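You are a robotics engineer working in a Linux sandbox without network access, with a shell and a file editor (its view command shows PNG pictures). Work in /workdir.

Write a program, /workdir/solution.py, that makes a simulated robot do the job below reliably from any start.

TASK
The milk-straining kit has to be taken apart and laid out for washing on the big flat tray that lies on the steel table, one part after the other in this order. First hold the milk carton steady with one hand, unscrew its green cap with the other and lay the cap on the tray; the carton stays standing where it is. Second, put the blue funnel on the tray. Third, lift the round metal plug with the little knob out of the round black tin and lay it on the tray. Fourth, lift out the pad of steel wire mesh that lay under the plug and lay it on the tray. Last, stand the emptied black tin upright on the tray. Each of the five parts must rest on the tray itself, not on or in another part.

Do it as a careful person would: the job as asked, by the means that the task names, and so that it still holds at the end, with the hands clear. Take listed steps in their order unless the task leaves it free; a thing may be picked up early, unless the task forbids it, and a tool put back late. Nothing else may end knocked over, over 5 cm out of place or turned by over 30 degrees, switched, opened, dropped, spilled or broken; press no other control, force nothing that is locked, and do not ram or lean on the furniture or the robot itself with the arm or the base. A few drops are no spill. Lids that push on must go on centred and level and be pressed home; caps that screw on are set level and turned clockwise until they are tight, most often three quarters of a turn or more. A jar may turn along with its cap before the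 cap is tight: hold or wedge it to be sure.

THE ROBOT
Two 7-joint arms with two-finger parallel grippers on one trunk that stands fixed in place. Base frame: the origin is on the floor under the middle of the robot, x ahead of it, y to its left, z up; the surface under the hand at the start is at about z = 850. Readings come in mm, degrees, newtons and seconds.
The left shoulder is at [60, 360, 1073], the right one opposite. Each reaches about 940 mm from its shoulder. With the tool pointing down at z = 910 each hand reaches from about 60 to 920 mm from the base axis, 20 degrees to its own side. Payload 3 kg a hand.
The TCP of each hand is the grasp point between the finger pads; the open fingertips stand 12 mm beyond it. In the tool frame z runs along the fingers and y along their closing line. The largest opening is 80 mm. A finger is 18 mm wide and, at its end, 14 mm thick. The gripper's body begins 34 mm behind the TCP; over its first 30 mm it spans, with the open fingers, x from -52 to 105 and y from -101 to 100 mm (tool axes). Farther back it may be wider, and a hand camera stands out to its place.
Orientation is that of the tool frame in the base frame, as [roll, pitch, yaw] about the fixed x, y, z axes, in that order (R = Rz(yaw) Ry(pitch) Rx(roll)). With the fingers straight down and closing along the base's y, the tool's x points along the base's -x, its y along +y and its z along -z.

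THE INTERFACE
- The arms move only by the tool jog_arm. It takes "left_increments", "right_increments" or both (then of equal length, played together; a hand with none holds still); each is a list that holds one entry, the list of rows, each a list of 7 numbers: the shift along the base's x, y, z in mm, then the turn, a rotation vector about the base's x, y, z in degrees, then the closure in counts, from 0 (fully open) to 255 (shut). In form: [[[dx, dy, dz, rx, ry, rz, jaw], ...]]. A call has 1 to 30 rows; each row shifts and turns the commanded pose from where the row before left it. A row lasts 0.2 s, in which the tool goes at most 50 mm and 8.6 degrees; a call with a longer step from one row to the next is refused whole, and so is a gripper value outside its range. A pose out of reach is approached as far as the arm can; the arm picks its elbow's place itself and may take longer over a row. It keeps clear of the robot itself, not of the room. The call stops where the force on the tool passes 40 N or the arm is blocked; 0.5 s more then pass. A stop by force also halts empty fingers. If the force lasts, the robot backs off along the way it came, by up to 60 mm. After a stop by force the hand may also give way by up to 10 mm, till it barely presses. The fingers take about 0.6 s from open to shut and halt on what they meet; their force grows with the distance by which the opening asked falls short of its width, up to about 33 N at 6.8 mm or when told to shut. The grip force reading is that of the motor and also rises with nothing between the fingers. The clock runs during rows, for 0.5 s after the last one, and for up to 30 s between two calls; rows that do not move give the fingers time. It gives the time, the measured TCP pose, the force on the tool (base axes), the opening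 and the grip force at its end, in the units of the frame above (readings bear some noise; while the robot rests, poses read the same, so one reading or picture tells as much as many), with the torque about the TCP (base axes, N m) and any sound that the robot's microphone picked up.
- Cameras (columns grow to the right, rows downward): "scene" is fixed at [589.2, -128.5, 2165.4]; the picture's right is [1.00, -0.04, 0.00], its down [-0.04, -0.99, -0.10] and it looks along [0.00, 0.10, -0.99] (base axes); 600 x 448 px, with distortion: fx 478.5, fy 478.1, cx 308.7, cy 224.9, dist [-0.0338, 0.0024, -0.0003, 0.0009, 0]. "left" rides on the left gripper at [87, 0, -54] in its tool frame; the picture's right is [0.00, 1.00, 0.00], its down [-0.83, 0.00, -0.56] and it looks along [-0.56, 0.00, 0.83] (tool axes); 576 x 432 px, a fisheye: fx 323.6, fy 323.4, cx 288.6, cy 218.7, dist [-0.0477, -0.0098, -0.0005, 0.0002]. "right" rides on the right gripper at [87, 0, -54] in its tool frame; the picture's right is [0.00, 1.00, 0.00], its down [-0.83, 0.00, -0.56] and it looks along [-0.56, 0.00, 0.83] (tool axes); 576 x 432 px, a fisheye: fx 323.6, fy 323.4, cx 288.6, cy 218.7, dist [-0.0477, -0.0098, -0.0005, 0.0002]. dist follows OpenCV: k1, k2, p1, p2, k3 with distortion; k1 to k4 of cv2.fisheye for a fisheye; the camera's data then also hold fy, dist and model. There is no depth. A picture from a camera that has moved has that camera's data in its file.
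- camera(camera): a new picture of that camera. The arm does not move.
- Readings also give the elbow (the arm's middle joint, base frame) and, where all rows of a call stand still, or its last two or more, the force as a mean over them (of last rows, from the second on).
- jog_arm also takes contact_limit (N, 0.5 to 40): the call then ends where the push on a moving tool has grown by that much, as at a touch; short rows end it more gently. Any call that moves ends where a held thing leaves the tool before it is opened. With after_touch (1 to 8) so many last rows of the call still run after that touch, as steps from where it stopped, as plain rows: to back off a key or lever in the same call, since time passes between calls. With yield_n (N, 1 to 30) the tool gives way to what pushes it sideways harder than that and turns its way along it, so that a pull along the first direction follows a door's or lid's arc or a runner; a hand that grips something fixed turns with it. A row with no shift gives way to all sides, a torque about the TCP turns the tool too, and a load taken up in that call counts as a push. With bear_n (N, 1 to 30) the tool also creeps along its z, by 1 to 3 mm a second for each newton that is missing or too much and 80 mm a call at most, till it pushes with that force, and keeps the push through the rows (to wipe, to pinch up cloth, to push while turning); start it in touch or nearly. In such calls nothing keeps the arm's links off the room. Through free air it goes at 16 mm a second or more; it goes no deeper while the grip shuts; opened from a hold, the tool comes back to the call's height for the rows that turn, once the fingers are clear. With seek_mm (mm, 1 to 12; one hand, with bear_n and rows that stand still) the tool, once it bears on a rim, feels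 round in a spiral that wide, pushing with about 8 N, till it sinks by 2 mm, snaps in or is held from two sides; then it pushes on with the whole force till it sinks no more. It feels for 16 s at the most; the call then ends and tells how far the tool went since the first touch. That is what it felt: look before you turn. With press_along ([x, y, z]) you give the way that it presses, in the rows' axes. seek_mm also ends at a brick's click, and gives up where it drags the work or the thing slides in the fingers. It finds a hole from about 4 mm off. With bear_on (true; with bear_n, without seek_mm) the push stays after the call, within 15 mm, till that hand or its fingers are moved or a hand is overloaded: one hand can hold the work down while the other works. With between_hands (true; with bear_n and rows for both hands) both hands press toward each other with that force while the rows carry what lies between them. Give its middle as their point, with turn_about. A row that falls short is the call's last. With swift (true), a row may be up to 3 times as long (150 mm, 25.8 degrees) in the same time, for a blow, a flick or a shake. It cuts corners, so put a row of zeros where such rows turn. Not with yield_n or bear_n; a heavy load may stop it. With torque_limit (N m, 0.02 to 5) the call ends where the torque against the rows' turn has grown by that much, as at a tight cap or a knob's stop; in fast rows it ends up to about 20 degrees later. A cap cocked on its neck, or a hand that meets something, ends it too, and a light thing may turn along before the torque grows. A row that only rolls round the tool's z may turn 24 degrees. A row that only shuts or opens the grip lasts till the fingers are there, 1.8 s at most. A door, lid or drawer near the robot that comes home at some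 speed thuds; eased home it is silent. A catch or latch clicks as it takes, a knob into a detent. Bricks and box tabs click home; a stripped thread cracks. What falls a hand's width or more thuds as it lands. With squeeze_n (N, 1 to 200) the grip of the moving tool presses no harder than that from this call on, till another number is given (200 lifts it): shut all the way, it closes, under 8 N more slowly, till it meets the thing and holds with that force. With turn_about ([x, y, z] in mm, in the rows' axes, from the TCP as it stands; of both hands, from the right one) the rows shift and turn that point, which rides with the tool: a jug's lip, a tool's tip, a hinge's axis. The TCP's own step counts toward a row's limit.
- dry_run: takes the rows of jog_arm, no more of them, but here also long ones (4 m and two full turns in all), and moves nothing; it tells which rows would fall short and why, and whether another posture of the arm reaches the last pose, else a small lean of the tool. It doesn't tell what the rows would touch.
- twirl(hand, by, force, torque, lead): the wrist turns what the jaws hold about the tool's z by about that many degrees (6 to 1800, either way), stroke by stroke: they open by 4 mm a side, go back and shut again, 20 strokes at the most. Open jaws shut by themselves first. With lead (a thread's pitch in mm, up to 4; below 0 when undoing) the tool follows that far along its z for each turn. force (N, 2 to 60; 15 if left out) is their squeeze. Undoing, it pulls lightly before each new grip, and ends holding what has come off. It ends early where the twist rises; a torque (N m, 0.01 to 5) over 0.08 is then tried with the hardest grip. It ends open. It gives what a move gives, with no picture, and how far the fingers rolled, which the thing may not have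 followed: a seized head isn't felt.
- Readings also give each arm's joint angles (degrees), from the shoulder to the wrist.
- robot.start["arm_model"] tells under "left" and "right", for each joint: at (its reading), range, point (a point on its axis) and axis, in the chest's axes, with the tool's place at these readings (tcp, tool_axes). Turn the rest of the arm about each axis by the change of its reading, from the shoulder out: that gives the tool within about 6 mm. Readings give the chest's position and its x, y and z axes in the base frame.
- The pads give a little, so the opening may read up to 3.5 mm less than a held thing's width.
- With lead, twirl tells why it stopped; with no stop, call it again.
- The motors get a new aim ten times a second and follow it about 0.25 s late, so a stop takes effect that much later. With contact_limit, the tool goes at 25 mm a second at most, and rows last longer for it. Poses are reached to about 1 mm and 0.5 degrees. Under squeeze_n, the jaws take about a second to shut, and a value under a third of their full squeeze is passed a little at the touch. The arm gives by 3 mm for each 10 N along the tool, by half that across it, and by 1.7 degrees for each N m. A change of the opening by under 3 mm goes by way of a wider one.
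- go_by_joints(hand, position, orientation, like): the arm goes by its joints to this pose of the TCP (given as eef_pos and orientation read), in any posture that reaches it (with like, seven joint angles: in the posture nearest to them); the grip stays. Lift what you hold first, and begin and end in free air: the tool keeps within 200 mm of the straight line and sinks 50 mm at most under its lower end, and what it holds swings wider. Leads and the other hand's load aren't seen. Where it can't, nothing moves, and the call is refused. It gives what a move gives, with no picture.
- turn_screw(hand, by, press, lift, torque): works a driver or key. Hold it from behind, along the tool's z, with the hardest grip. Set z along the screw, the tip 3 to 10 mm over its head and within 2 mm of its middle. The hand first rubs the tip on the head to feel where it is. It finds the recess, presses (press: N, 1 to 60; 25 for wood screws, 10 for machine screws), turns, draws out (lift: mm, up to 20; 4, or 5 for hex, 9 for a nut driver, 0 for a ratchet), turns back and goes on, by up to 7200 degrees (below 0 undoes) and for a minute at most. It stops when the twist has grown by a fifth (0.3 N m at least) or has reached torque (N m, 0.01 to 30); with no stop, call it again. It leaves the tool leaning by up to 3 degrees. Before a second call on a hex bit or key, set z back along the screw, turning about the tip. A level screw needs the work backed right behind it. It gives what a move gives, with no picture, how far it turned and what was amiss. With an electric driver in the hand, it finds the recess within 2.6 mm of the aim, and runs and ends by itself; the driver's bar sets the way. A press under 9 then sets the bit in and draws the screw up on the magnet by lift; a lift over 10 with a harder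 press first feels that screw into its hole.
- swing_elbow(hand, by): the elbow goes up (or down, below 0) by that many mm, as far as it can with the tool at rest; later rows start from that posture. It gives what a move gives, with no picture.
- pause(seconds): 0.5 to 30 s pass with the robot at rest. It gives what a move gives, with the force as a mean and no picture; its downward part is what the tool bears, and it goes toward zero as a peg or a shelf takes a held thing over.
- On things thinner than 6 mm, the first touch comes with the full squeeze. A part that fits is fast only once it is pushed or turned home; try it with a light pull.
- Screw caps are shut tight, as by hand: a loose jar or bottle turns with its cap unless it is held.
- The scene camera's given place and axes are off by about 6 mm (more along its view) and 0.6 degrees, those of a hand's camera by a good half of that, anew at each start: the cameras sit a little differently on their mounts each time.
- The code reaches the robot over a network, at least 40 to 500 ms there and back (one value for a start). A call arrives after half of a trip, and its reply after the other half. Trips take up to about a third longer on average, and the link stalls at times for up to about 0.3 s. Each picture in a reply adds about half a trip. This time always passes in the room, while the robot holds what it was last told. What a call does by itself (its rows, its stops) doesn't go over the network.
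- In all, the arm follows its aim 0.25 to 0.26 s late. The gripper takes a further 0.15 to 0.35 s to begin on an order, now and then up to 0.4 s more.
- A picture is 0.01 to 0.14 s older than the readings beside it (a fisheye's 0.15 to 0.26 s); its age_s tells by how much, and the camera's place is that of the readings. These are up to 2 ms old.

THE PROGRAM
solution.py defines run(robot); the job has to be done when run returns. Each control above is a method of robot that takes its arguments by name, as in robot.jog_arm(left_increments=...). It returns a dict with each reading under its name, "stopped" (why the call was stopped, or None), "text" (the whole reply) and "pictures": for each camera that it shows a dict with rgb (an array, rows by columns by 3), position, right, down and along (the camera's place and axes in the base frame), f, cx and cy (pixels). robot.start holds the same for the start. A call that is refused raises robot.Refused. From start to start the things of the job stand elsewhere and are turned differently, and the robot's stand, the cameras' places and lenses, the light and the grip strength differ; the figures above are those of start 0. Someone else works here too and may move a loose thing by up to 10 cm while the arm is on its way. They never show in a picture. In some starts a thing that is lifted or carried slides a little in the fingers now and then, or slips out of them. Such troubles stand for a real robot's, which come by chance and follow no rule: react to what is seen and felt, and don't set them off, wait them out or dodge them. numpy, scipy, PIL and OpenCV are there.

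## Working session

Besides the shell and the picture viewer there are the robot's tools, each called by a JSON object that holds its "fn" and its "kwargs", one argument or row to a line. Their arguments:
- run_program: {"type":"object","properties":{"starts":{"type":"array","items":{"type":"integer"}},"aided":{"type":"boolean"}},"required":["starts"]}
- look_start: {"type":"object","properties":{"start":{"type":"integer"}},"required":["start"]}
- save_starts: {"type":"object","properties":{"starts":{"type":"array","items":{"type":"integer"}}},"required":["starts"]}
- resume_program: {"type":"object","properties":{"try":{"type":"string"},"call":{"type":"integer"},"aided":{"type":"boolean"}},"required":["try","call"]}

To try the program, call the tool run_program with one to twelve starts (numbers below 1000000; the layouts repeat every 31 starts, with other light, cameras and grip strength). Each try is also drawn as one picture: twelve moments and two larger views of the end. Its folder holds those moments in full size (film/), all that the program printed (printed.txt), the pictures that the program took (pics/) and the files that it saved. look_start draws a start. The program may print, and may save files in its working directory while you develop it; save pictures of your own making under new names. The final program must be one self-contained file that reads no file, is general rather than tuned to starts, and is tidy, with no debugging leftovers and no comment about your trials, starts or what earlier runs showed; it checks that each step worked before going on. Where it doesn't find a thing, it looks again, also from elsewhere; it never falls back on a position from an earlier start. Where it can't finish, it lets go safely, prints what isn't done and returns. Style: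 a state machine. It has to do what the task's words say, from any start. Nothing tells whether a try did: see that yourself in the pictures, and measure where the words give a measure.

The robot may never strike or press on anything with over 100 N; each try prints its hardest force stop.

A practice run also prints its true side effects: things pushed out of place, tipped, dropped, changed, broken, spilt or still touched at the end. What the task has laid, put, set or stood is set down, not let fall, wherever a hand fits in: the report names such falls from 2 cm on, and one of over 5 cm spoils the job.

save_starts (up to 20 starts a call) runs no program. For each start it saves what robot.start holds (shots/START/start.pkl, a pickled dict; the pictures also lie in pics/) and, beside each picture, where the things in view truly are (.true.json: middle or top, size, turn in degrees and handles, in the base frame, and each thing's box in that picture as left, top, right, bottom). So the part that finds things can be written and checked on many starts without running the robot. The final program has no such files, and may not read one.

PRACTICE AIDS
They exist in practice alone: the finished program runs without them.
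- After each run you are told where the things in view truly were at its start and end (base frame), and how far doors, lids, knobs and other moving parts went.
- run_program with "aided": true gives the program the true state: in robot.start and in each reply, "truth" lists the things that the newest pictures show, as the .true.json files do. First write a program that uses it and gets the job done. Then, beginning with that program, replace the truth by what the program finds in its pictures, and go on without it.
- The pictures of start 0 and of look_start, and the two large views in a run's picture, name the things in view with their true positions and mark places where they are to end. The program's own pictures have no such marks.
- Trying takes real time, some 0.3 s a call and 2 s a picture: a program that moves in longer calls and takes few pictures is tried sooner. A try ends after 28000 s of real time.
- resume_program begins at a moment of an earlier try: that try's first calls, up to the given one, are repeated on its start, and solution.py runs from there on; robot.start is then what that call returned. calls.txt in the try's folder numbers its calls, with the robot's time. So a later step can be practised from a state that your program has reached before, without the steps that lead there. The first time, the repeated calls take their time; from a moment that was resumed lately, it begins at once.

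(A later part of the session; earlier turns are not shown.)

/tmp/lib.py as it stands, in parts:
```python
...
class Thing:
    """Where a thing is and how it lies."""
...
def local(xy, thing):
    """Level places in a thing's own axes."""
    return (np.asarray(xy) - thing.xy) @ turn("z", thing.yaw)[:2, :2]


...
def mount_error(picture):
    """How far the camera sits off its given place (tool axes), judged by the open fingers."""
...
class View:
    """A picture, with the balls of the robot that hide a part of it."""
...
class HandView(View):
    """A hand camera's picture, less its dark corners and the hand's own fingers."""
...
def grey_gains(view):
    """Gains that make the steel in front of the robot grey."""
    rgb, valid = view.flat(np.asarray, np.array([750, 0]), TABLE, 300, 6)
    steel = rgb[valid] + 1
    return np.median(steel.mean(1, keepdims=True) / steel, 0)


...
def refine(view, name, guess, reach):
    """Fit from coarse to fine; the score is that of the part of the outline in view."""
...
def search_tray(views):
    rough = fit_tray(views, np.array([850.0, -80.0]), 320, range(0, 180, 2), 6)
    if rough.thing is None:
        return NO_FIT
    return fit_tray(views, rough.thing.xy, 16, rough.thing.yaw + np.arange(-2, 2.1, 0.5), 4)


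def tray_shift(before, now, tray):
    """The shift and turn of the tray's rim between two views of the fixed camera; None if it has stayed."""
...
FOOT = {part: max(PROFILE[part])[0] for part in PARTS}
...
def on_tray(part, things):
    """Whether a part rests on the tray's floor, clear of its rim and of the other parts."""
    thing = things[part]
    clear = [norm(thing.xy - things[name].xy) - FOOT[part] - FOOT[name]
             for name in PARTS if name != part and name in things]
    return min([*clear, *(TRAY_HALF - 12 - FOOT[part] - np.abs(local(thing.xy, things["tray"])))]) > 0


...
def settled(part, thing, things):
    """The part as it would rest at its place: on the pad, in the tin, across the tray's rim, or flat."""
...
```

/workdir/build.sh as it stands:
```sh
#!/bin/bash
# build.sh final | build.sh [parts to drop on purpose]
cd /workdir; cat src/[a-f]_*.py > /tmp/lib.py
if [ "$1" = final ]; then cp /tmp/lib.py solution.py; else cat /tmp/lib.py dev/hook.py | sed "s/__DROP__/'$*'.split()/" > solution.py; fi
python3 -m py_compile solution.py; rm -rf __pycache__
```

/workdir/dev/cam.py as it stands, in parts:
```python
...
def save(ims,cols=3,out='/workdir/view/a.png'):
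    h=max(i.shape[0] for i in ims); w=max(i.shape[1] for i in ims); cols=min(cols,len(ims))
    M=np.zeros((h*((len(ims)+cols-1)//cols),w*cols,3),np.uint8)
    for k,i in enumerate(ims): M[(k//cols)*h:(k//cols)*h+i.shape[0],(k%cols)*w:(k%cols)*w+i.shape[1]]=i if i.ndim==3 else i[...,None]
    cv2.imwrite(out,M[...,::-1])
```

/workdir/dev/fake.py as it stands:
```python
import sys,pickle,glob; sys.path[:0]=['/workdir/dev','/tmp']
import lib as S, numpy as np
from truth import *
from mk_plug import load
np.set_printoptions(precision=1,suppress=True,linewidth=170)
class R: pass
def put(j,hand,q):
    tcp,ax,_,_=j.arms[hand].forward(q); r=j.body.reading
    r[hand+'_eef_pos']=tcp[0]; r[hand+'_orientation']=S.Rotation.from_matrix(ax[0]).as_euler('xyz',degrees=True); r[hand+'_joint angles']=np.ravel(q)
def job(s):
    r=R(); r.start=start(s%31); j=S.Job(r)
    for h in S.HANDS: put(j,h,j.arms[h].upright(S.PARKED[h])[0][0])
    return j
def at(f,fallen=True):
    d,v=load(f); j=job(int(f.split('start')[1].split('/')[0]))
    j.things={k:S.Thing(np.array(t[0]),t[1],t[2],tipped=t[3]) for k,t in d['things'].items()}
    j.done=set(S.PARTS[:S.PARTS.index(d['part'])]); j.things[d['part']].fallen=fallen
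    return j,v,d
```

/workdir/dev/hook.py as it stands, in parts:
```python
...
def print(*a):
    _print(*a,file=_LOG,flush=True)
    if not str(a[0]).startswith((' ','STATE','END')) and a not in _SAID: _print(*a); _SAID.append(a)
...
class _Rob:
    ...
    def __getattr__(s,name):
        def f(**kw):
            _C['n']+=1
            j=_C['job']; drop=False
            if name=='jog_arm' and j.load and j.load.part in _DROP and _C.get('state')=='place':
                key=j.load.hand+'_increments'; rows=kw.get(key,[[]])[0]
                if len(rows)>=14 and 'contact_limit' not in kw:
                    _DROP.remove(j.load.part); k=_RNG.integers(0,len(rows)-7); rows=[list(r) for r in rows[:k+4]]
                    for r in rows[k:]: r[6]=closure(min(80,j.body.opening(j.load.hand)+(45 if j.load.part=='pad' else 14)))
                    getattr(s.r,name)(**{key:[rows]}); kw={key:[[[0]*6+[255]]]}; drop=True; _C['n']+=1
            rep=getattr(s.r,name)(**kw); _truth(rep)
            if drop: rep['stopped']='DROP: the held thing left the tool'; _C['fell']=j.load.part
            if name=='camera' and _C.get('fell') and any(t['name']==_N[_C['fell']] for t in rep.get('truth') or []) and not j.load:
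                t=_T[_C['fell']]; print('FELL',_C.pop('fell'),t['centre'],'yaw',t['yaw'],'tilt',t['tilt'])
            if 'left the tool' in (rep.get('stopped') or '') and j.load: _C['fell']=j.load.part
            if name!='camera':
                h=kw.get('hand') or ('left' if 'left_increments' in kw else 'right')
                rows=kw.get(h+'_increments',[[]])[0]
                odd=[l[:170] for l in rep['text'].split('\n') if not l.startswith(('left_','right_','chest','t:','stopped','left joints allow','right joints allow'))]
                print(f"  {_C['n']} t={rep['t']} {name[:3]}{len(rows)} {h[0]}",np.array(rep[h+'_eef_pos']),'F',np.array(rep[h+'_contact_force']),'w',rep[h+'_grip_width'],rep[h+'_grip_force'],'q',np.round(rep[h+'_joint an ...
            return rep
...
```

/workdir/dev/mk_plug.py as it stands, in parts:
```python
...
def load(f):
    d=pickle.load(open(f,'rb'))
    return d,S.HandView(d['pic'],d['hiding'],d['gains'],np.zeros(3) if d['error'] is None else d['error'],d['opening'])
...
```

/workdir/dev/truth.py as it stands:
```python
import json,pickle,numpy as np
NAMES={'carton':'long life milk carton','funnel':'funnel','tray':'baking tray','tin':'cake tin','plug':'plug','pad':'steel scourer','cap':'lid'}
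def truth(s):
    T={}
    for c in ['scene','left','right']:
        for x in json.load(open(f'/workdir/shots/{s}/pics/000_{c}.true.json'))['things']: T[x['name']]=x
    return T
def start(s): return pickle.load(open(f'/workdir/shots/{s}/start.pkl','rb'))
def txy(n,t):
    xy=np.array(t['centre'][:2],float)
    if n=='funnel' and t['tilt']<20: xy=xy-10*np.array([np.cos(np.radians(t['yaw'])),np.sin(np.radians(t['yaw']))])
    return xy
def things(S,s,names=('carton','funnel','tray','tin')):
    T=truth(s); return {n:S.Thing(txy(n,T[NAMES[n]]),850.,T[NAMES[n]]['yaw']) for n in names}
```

View /workdir/view/a.png

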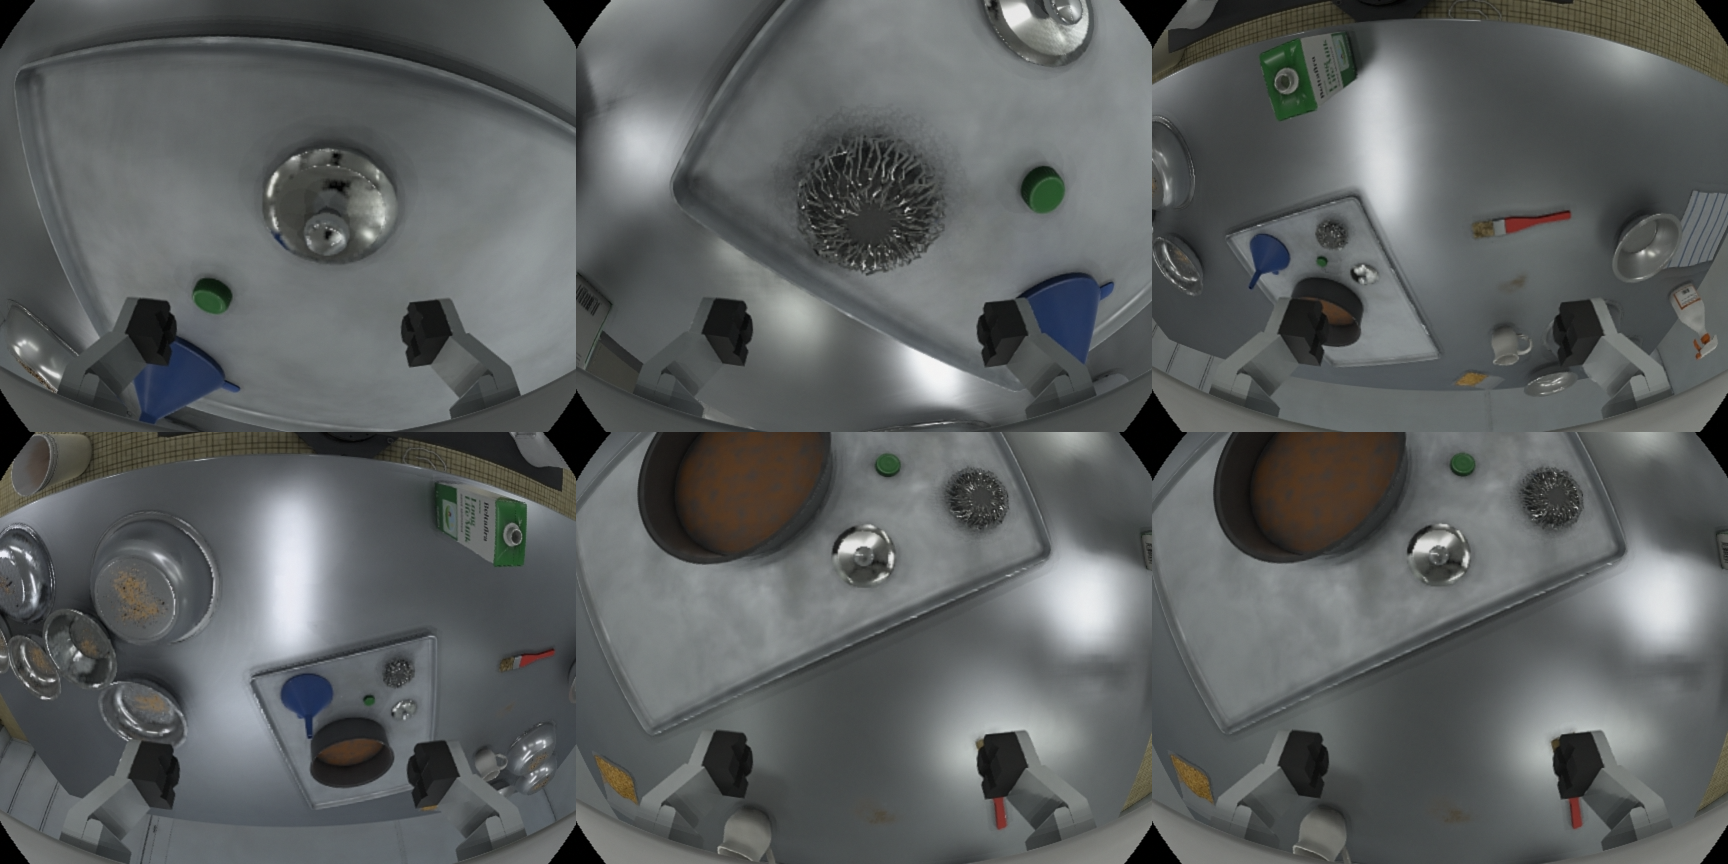

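```bash
cd /workdir/dev && cat > raw.py <<'E'
from fake import *
import json, cv2
def pic(run,n):
    f=glob.glob(f'/workdir/runs/{run}/pics/{n}*.json')[0]; p=json.load(open(f)); p['rgb']=cv2.imread(f[:-4]+'png')[...,::-1].copy(); return p
_c={}
def hv(run,n,opening=80):
    hand=n.split('_')[1]
    if (run,hand) not in _c:
        p=pic(run,'000_'+hand); e=S.mount_error(p); _c[run,hand]=e,S.grey_gains(S.HandView(p,np.zeros((0,4)),1,e,80))
    e,g=_c[run,hand]
    return S.HandView(pic(run,n),np.zeros((0,4)),g,e,opening)
def pf(f): return 'none' if f.thing is None else f'{f.score:.2f} seen {f.seen:.2f} {f.thing.xy} z {f.thing.z:.0f} tip {f.thing.tipped}'
E
cat > t60.py <<'E'
from raw import *
r='033_start60'
T=lambda x,y:S.Thing(np.array([x,y],float),S.FLOOR)
print('plug',pf(f:=S.refine(hv(r,'110_left'),'plug',T(765,35),40))); plug=f.thing
print('pad',pf(f:=S.refine(hv(r,'138_left'),'pad',T(644,2),40))); pad=f.thing
print('tin',pf(f:=S.refine(hv(r,'164_right'),'tin',T(889,-70),40))); tin=f.thing
print('cap',pf(f:=S.refine(hv(r,'050_right'),'cap',T(725,-60),60))); cap=f.thing
print('funnel',pf(f:=S.refine(hv(r,'086_right'),'funnel',T(724,-189),60))); fun=f.thing
for n in ('169_left','171_right','174_left','177_left','179_left'):
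    for name,t in (('cap',cap),('funnel',fun),('plug',plug),('pad',pad),('tin',tin)):
        print(n,name,pf(S.refine(hv(r,n),name,t,12)),'|',pf(S.refine(hv(r,n),name,t,115)))
b,n=[S.View(pic(r,k),np.zeros((0,4))) for k in ('006_scene','167_scene')]
tray=S.search_tray([hv(r,'002_left'),hv(r,'005_right')]); print(tray)
print(S.tray_shift(b,n,tray.thing))
th=dict(tray=tray.thing,plug=plug,pad=pad,tin=tin,cap=cap,funnel=fun)
print({p:S.on_tray(p,th) for p in S.PARTS},{p:S.TRAY_HALF-12-S.FOOT[p]-np.abs(S.local(th[p].xy,tray.thing)) for p in S.PARTS})
E
python3 t60.py
```

```text
plug 0.61 seen 1.00 [770.5  52.2] z 854 tip 0.0
pad 0.83 seen 1.00 [643.3   1.4] z 854 tip 0.0
tin 0.64 seen 0.52 [888.6 -69.6] z 854 tip 0.0
cap 0.62 seen 1.00 [731.5 -45.5] z 854 tip 0.0
funnel 0.62 seen 1.00 [ 712.8 -188.1] z 854 tip 0.0
169_left cap 0.57 seen 1.00 [720.4 -44.6] z 854 tip 0.0 | 0.57 seen 1.00 [720.5 -44.6] z 854 tip 0.0
169_left funnel 0.58 seen 1.00 [ 703.  -186.1] z 854 tip 0.0 | 0.58 seen 1.00 [ 703.  -186.1] z 854 tip 0.0
169_left plug 0.15 seen 1.00 [754.6  50.5] z 854 tip 0.0 | 0.15 seen 1.00 [754.7  50.6] z 854 tip 0.0
169_left pad 0.65 seen 1.00 [637.5  -2. ] z 854 tip 0.0 | 0.66 seen 1.00 [742.1  56.3] z 854 tip 0.0
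169_left tin 0.69 seen 0.50 [866.8 -70.2] z 854 tip 0.0 | 0.70 seen 0.50 [867.2 -70.5] z 854 tip 0.0
171_right cap 0.56 seen 1.00 [729.4 -50. ] z 854 tip 0.0 | 0.56 seen 1.00 [729.4 -50. ] z 854 tip 0.0
171_right funnel 0.61 seen 1.00 [ 711.5 -191.7] z 854 tip 0.0 | 0.61 seen 1.00 [ 711.5 -191.7] z 854 tip 0.0
171_right plug 0.09 seen 1.00 [766.4  46.7] z 854 tip 0.0 | 0.23 seen 1.00 [660.    6.3] z 854 tip 0.0
171_right pad 0.71 seen 1.00 [646.8  -1.6] z 854 tip 0.0 | 0.71 seen 1.00 [646.8  -1.6] z 854 tip 0.0
171_right tin 0.77 seen 1.00 [880.6 -76.1] z 854 tip 0.0 | 0.77 seen 1.00 [880.6 -76.1] z 854 tip 0.0
174_left cap 0.56 seen 1.00 [730.1 -47.7] z 854 tip 0.0 | 0.56 seen 1.00 [730.1 -47.7] z 854 tip 0.0
174_left funnel none | 0.11 seen 0.36 [ 765.4 -106. ] z 854 tip 0.0
174_left plug 0.33 seen 1.00 [771.4  49.8] z 854 tip 0.0 | 0.33 seen 1.00 [771.4  49.8] z 854 tip 0.0
174_left pad 0.79 seen 1.00 [639.4  -0.7] z 854 tip 0.0 | 0.79 seen 1.00 [639.4  -0.7] z 854 tip 0.0
174_left tin 0.77 seen 0.59 [883.8 -69.4] z 854 tip 0.0 | 0.77 seen 0.59 [883.8 -69.4] z 854 tip 0.0
177_left cap 0.56 seen 1.00 [729.5 -48. ] z 854 tip 0.0 | 0.56 seen 1.00 [729.5 -48. ] z 854 tip 0.0
177_left funnel none | 0.11 seen 0.35 [ 765.4 -106.5] z 854 tip 0.0
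177_left plug 0.35 seen 1.00 [770.8  49.4] z 854 tip 0.0 | 0.35 seen 1.00 [770.8  49.4] z 854 tip 0.0
177_left pad 0.79 seen 1.00 [639.3  -0.5] z 854 tip 0.0 | 0.79 seen 1.00 [639.3  -0.5] z 854 tip 0.0
177_left tin 0.77 seen 0.59 [883.2 -69.4] z 854 tip 0.0 | 0.77 seen 0.59 [883.2 -69.4] z 854 tip 0.0
179_left cap 0.62 seen 1.00 [730.  -43.5] z 854 tip 0.0 | 0.62 seen 1.00 [730.  -43.5] z 854 tip 0.0
179_left funnel 0.59 seen 0.58 [ 708.1 -186.7] z 854 tip 0.0 | 0.59 seen 0.58 [ 708.1 -186.7] z 854 tip 0.0
179_left plug 0.60 seen 1.00 [768.2  54.5] z 854 tip 0.0 | 0.60 seen 1.00 [768.2  54.5] z 854 tip 0.0
179_left pad 0.51 seen 0.35 [643.7   1.1] z 854 tip 0.0 | 0.39 seen 1.00 [754.5  61.5] z 854 tip 0.0
179_left tin 0.63 seen 0.81 [876.9 -66.3] z 854 tip 0.0 | 0.63 seen 0.81 [876.9 -66.3] z 854 tip 0.0
Fit(score=0.6506905555725098, seen=1.0, thing=Thing(xy=array([881.2, -36.7]), z=850.0, yaw=np.float64(17.5), lean=0.0, fallen=False, tipped=0.0))
None
{'cap': np.True_, 'funnel': np.True_, 'plug': np.True_, 'pad': np.True_, 'tin': np.True_} {'cap': array([129.2, 138.1]), 'funnel': array([24.4, 36.7]), 'plug': array([175.1,  36. ]), 'pad': array([36.6, 44.1]), 'tin': array([182.2,  51.3])}
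```

View /workdir/runs/033_start69/film.png

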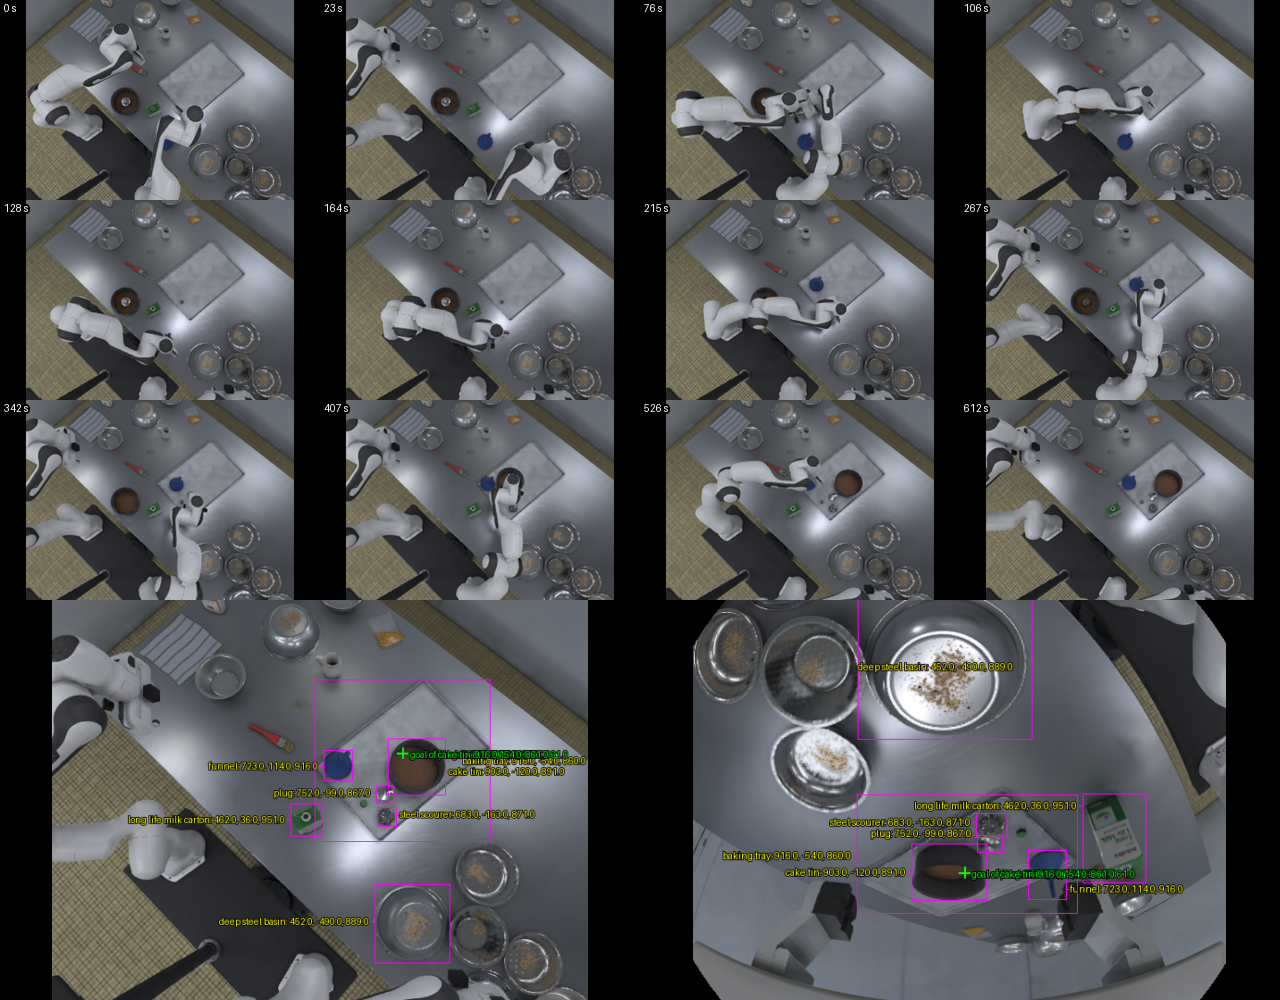

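```bash
cd /workdir && cat > dev/sheet.py <<'E'
import sys,glob
from PIL import Image, ImageDraw
run,out,scale=sys.argv[1],sys.argv[2],float(sys.argv[3]); names=sys.argv[4:]
w,h=int(576*scale),int(432*scale); c=max(1,int(1750/w))
W=Image.new('RGB',(w*min(c,len(names)),h*-(-len(names)//c)))
for i,n in enumerate(names):
    im=Image.open(glob.glob(f'/workdir/runs/{run}/pics/{n}*.png')[0]).resize((w,h)); ImageDraw.Draw(im).text((4,4),n,fill='yellow'); W.paste(im,(w*(i%c),h*(i//c)))
W.save('/workdir/view/'+out)
E
ls runs/033_start69/pics | grep png | tr '\n' ' '
```

```text
000_left.png 000_right.png 000_scene.png 002_left.png 005_right.png 006_scene.png 010_left.png 021_left.png 027_left.png 049_scene.png 058_left.png 060_left.png 063_left.png 075_left.png 078_left.png 080_left.png 088_scene.png 096_left.png 098_left.png 101_left.png 108_scene.png 116_left.png 121_right.png 123_right.png 125_right.png 132_scene.png 139_right.png 142_right.png 144_right.png 146_right.png 148_right.png 151_right.png 160_right.png 162_right.png 170_scene.png 175_right.png 177_right.png 180_right.png 196_right.png 198_right.png 200_right.png 213_scene.png 220_right.png 222_scene.png 224_left.png 226_right.png 229_left.png 231_left.png 233_left.png 241_left.png 243_left.png 251_left.png 253_left.png 256_left.png 259_left.png 262_left.png 264_left.png 267_left.png 269_left.png 277_left.png 279_left.png 287_left.png 289_left.png 292_left.png 294_left.png 
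```

```bash
cd /workdir && python3 dev/sheet.py 033_start69 a.png 0.6 075 078 080 096 116 121 123 125 139 142 144 146 148 151 160 175 180 196 198 220 229 231 233 241 243
```

```text
(no output)
```

View /workdir/view/a.png

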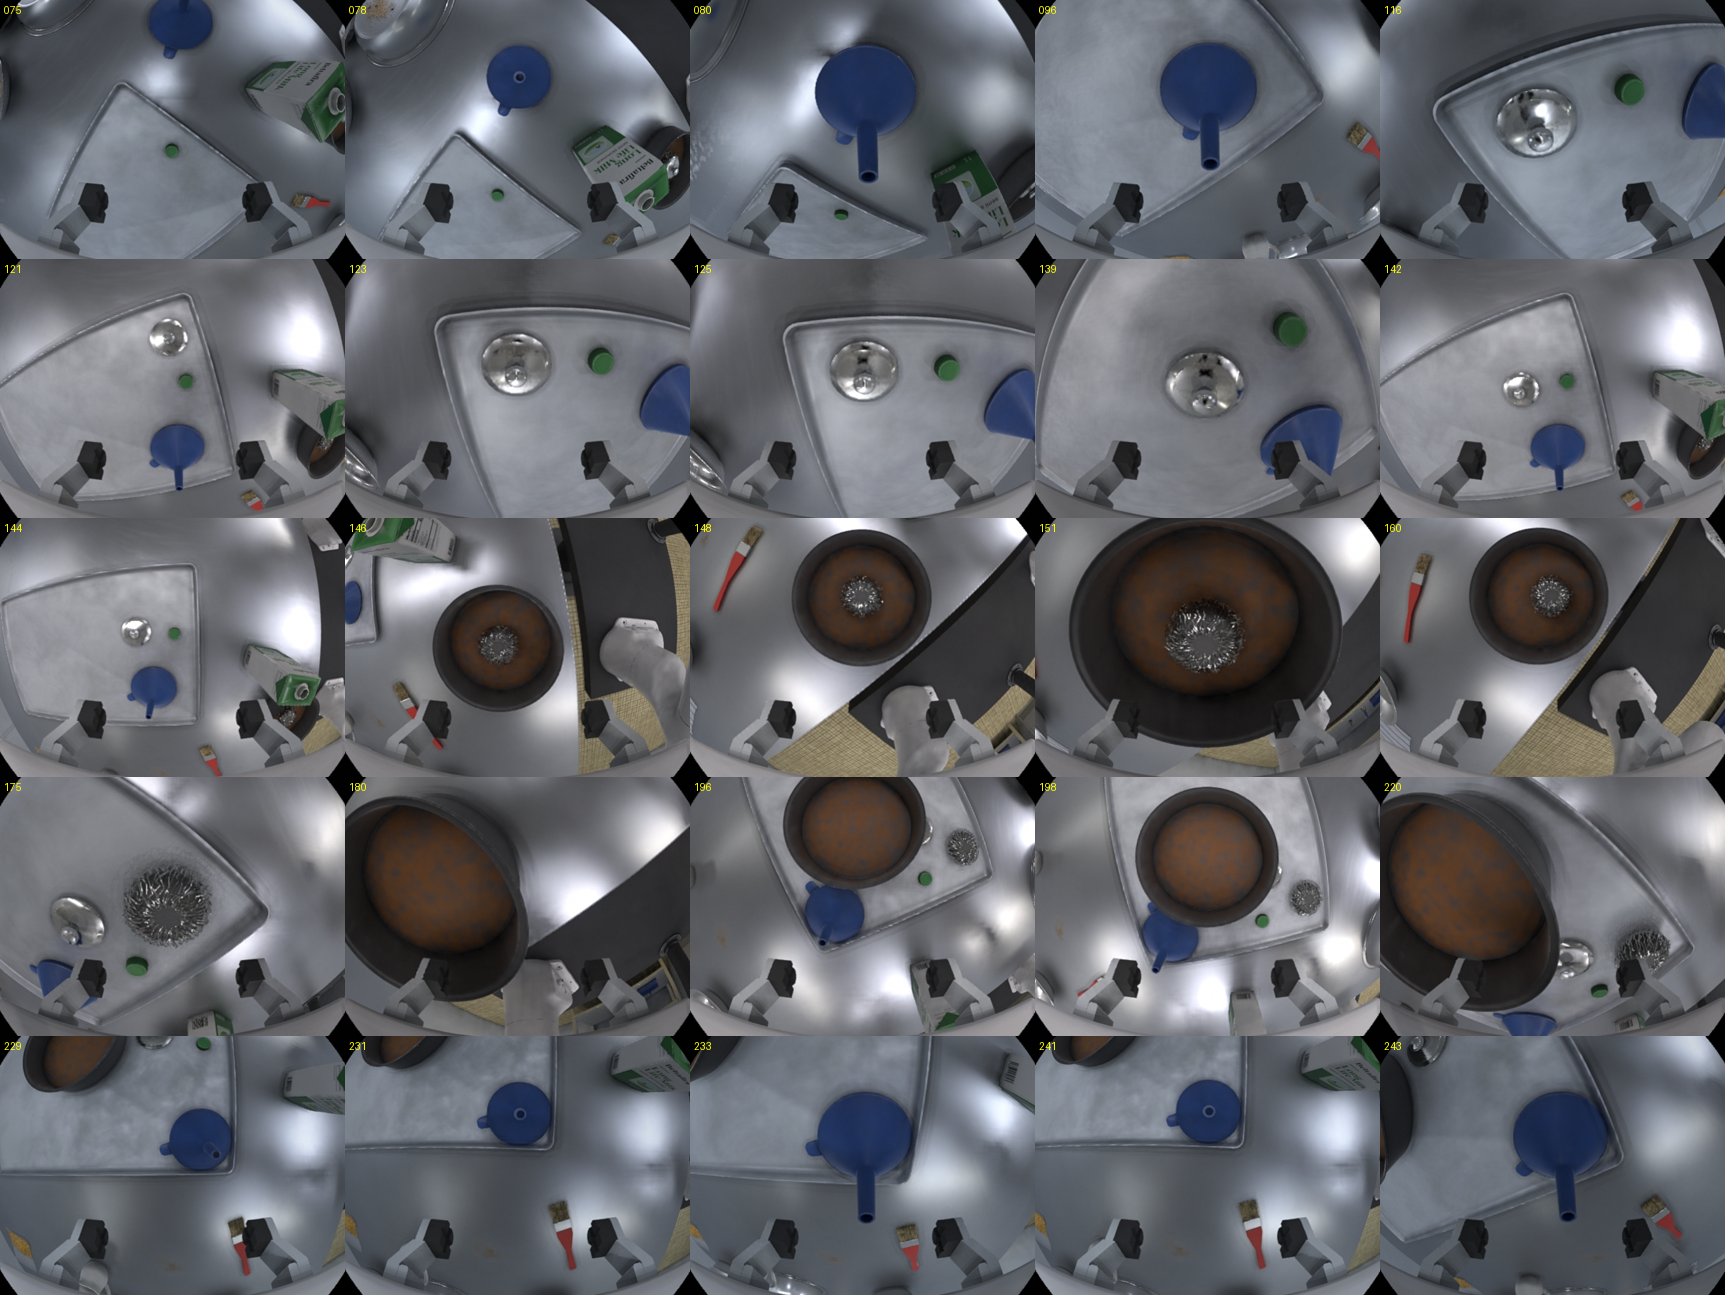

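```bash
cd /workdir/dev && cat > t69.py <<'E'
from raw import *
r='033_start69'
T=lambda x,y:S.Thing(np.array([x,y],float),S.FLOOR)
tray=S.search_tray([hv(r,'002_left'),hv(r,'005_right')]); print(tray); tray=tray.thing
b=S.View(pic(r,'006_scene'),np.zeros((0,4)))
for k in ('049','088','108','132','170','213','222'): print(k,S.tray_shift(b,S.View(pic(r,k+'_scene'),np.zeros((0,4))),tray))
for n in ('116_left','121_right','123_right','125_right'):
    f=S.refine(hv(r,n),'plug',T(660,-160),60); print(n,pf(f),S.TRAY_HALF-12-34-np.abs(S.local(f.thing.xy,tray)))
th=dict(tray=tray,tin=T(903,-120))
for n in ('096_left','121_right','196_right','229_left','231_left','233_left','241_left','243_left'):
    f=S.refine(hv(r,n),'funnel',T(713,113),60); print(n,pf(f),S.TRAY_HALF-12-57.5-np.abs(S.local(f.thing.xy,tray)),S.settled('funnel',S.replace(f.thing,fallen=True),th))
E
python3 t69.py; sed -n 150,175p ../runs/033_start69/calls.txt
```

```text
Fit(score=0.5591537356376648, seen=1.0, thing=Thing(xy=array([921.3, -59. ]), z=850.0, yaw=np.float64(173.5), lean=0.0, fallen=False, tipped=0.0))
049 None
088 None
108 None
132 None
170 None
213 None
222 None
116_left 0.59 seen 1.00 [ 654.9 -150.6] z 854 tip 0.0 [-0.3 32.7]
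121_right 0.40 seen 1.00 [ 662.4 -150.5] z 854 tip 0.0 [ 7.1 33.8]
123_right 0.59 seen 1.00 [ 655.8 -150.5] z 854 tip 0.0 [ 0.6 33. ]
125_right 0.62 seen 1.00 [ 656.  -150.9] z 854 tip 0.0 [ 0.8 32.6]
096_left 0.61 seen 1.00 [741.   58.7] z 854 tip 0.0 [38. 34.] Thing(xy=array([741. ,  58.7]), z=854.0, yaw=0.0, lean=0, fallen=True, tipped=0.0)
121_right 0.61 seen 1.00 [744.1  59.7] z 854 tip 0.0 [41.  32.7] Thing(xy=array([744.1,  59.7]), z=854.0, yaw=0.0, lean=0, fallen=True, tipped=0.0)
196_right 0.58 seen 1.00 [698.4 118. ] z 854 tip 0.0 [-11.  -20.1] Thing(xy=array([698.4, 118. ]), z=np.float64(862.9412095775587), yaw=np.float64(263.5), lean=np.float64(8.945754980993913), fallen=True, tipped=0.0)
229_left 0.64 seen 1.00 [699.8 113.8] z 854 tip 0.0 [ -9.1 -16. ] Thing(xy=array([699.8, 113.8]), z=np.float64(862.601821288932), yaw=np.float64(263.5), lean=np.float64(8.603566589420634), fallen=True, tipped=0.0)
231_left 0.67 seen 1.00 [699.7 114.1] z 854 tip 0.0 [ -9.3 -16.4] Thing(xy=array([699.7, 114.1]), z=np.float64(862.6297918542551), yaw=np.float64(263.5), lean=np.float64(8.631756065486677), fallen=True, tipped=0.0)
233_left 0.60 seen 1.00 [698.6 114.8] z 854 tip 0.0 [-10.5 -16.9] Thing(xy=array([698.6, 114.8]), z=np.float64(862.6740797206859), yaw=np.float64(263.5), lean=np.float64(8.676394858702896), fallen=True, tipped=0.0)
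241_left 0.67 seen 1.00 [700.9 113.7] z 854 tip 0.0 [ -8.1 -16.1] Thing(xy=array([700.9, 113.7]), z=np.float64(862.6042895571397), yaw=np.float64(263.5), lean=np.float64(8.606054090934514), fallen=True, tipped=0.0)
243_left 0.60 seen 1.00 [698.4 115.1] z 854 tip 0.0 [-10.7 -17.2] Thing(xy=array([698.4, 115.1]), z=np.float64(862.6921983143956), yaw=np.float64(263.5), lean=np.float64(8.694658548201271), fallen=True, tipped=0.0)
150 371.1 s jog_arm
151 372.6 s jog_arm
152 374.2 s jog_arm
153 377.6 s jog_arm
154 380.5 s jog_arm
155 383.2 s jog_arm
156 385.9 s jog_arm
157 387.2 s jog_arm
158 389.3 s jog_arm
159 390.6 s jog_arm
160 392.1 s jog_arm
161 393.6 s jog_arm
162 396.8 s jog_arm
163 397.2 s camera
164 400.1 s jog_arm
165 400.5 s camera
166 404.8 s jog_arm
167 405.2 s camera
168 407.4 s jog_arm
169 411.4 s jog_arm
170 413.4 s jog_arm
171 415.1 s jog_arm
172 418.1 s jog_arm
173 420.2 s jog_arm
174 422.7 s jog_arm
175 424.8 s jog_arm
```

```bash
cd /workdir && python3 - <<'E'
s=open('dev/hook.py').read()
s=s.replace("""'w',rep[h+'_grip_width']""","""'M',np.round(np.array(rep[h+'_moment'])*100).astype(int),'w',rep[h+'_grip_width']""")
open('dev/hook.py','w').write(s)
E
./build.sh
```

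```text
(no output)
```

{"fn": "run_program", "kwargs": {
  "starts": [69],
  "aided": true
}}

```text
start 69: the program ran to its end; ended at 362 s after 144 calls; force stops 0; side effects: none; picture: runs/034_start69/film.png
truly, at the start (base frame, mm): long life milk carton middle [462.0, 36.0, 951.0], turned 160.0 degrees; funnel middle [362.0, -173.0, 912.0], turned 13.0 degrees; baking tray middle [916.0, -54.0, 860.0], turned 172.0 degrees; plug middle [370.0, 250.0, 902.0], turned -90.0 degrees; steel scourer middle [370.0, 250.0, 871.0], turned -90.0 degrees; cake tin middle [370.0, 250.0, 887.0], turned -90.0 degrees; lid middle [462.0, 36.0, 1051.0], turned 160.0 degrees; pastry brush middle [620.0, 400.0, 855.0], turned -78.0 degrees
truly, at the end (base frame, mm): long life milk carton middle [462.0, 35.0, 951.0], turned 160.0 degrees; funnel middle [752.0, 60.0, 916.0], turned 10.0 degrees; baking tray middle [916.0, -54.0, 860.0], turned 172.0 degrees; plug middle [655.0, -151.0, 867.0], turned 72.0 degrees; steel scourer middle [749.0, -158.0, 871.0], turned -43.0 degrees; cake tin middle [905.0, -108.0, 891.0], turned -123.0 degrees; deep steel basin middle [452.0, -490.0, 889.0], turned -90.0 degrees
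hover (funnel): the funnel has moved
All five parts lie on the tray.
```

```bash
cd /workdir && sed -n 143,165p runs/033_start69/calls.txt | tr '\n' ';'; grep -n "STATE place tin" -A14 runs/034_start69/log.txt | cut -c1-150; ls runs/033_start69/film; cat > solution.py <<'E'
def run(robot):
    s=robot.start
    for k in s:
        if k.startswith('right_') or k in('t','stopped'): print(k,s[k])
    r=robot.camera(camera='scene'); robot.camera(camera='right')
    for t in r.get('truth') or []: print(t['name'],t['centre'],t['yaw'],t['tilt'])
E
```

```text
143 353.9 s jog_arm;144 354.3 s camera;145 360.4 s jog_arm;146 360.8 s camera;147 364.5 s jog_arm;148 364.9 s camera;149 367.0 s jog_arm;150 371.1 s jog_arm;151 372.6 s jog_arm;152 374.2 s jog_arm;153 377.6 s jog_arm;154 380.5 s jog_arm;155 383.2 s jog_arm;156 385.9 s jog_arm;157 387.2 s jog_arm;158 389.3 s jog_arm;159 390.6 s jog_arm;160 392.1 s jog_arm;161 393.6 s jog_arm;162 396.8 s jog_arm;163 397.2 s camera;164 400.1 s jog_arm;165 400.5 s camera;204:STATE place tin cpu 16
205-  123 t=311.4 jog12 r [ 445.6  160.4 1070.9] F [ 0.8  0.6 -3.9] M [-41  13   0] w 2.7 35.5 q [50 17  4 95 -1 67 71]  
206-  124 t=314.1 jog9 r [ 571.9  175.3 1040.1] F [-0.5 -0.4 -4.4] M [-32  16   0] w 2.7 36.0 q [45 38  1 67  0 74 70]  
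207-  125 t=316.8 jog9 r [ 649.6   79.  1039.3] F [ 0.4  0.2 -5.2] M [-30  19  -1] w 2.7 35.9 q [38 37 -2 70  1 73 65]  
208-  126 t=319.5 jog9 r [ 723.3  -22.8 1039.8] F [ 0.1  0.7 -3.4] M [-33  21   2] w 2.7 35.9 q [30 40 -4 65  3 76 60]  
209-  127 t=322.1 jog9 r [ 797.9 -127.  1039.7] F [ 1.   0.7 -3.6] M [-26  22   0] w 2.7 36.2 q [21 49 -6 49  5 82 56]  
210-  128 t=325.8 jog10 r [ 835.3 -177.9  930.5] F [ 0.  -0.6 -3.5] M [-30  29  -1] w 2.7 36.2 q [16 62 -6 42  6 77 55]  
211-  130 t=331.0 jog29 r [ 835.6 -177.7  900.8] F [ 0.3  0.1 -3.2] M [-7 32 -3] w 2.7 36.2 q [16 62 -6 47  6 71 55] stopped in row 18 (right hand): t
212-  131 t=332.9 jog7 r [ 835.4 -177.3  900.8] F [-0.6 -0.1 -0.8] M [-1 35  3] w 2.7 36.1 q [16 62 -6 46  6 72 54] stopped in row 5 (right hand): the
213-  132 t=334.3 jog2 r [ 836.7 -177.5  901.2] F [ 0.6  0.  -2.3] M [-7  4  1] w 2.7 36.0 q [16 63 -6 45  6 73 54]  
214-  133 t=336.7 jog1 r [ 836.2 -177.5  900.7] F [-0.8  0.7 -0.2] M [ 0  0 -1] w 44.1 0.1 q [16 63 -6 44  6 73 55]  
215-  134 t=338.6 jog5 r [ 836.4 -178.3  960.4] F [ 0.  -0.3 -0.1] M [-1 -1 -2] w 44.1 0.1 q [16 62 -6 37  5 81 55]  
216-STATE confirm tin cpu 17
217-  135 t=340.1 jog1 r [ 836.4 -178.2  960.4] F [-0.4  0.1  0.5] M [-3  0 -2] w 80.0 0.1 q [16 62 -6 37  5 81 55]  
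218-       fit tin 0.57 seen 0.52 z 854 err [ 0.8 -1. ]
00_0s.png
01_23s.png
02_76s.png
03_106s.png
04_128s.png
05_164s.png
06_215s.png
07_267s.png
08_342s.png
09_407s.png
10_526s.png
11_612s.png
```

{"fn": "resume_program", "kwargs": {
  "try": "033_start69",
  "call": 156,
  "aided": true
}}

```text
start 69: the program ran to its end; ended at 387 s after 2 calls; force stops 0; side effects: cake tin is still touched; picture: runs/035_start69/film.png
truly, at the start (base frame, mm): long life milk carton middle [462.0, 36.0, 951.0], turned 160.0 degrees; funnel middle [362.0, -173.0, 912.0], turned 13.0 degrees; baking tray middle [916.0, -54.0, 860.0], turned 172.0 degrees; plug middle [370.0, 250.0, 902.0], turned -90.0 degrees; steel scourer middle [370.0, 250.0, 871.0], turned -90.0 degrees; cake tin middle [370.0, 250.0, 887.0], turned -90.0 degrees; lid middle [462.0, 36.0, 1051.0], turned 160.0 degrees; pastry brush middle [620.0, 400.0, 855.0], turned -78.0 degrees
truly, at the end (base frame, mm): long life milk carton middle [462.0, 36.0, 951.0], turned 160.0 degrees; funnel middle [752.0, 62.0, 916.0], turned 15.0 degrees; baking tray middle [916.0, -54.0, 860.0], turned 172.0 degrees; plug middle [751.0, -85.0, 867.0], turned -108.0 degrees; steel scourer middle [683.0, -163.0, 871.0], turned -95.0 degrees; cake tin middle [763.0, 15.0, 1017.0], turned -102.0 degrees; lid middle [666.0, -65.0, 859.0], turned 20.0 degrees
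stopped None
t 385.9
right_eef_pos [684.5, -44.2, 1044.1]
right_orientation [-179.9, 0.3, -54.1]
right_contact_force [-1.0, -0.3, -1.5]
right_mean force [-0.4, -0.09, -1.75]
right_moment [0.01, 0.19, -0.02]
right_grip_width 4.2
right_grip_force 36.6
right_joint angles [-3.8, 34.9, 41.1, 81.6, -23.0, 72.1, -86.7]
right_elbow [293.5, -321.3, 1298.0]
long life milk carton [462.0, 36.0, 951.0] 160.0 0
funnel [752.0, 62.0, 916.0] 15.0 0
baking tray [916.0, -54.0, 860.0] 172.0 0
plug [751.0, -85.0, 867.0] -108.0 0
steel scourer [683.0, -163.0, 871.0] -95.0 0
cake tin [763.0, 15.0, 1017.0] -102.0 0
lid [666.0, -65.0, 859.0] 20.0 0
```

```bash
cd /workdir && ls runs/035_start69/pics; python3 dev/sheet.py 035_start69 a.png 1.4 001_ 002_ 2>&1 | tail -1
```

```text
192_scene.json
192_scene.png
193_right.json
193_right.png
IndexError: list index out of range
```

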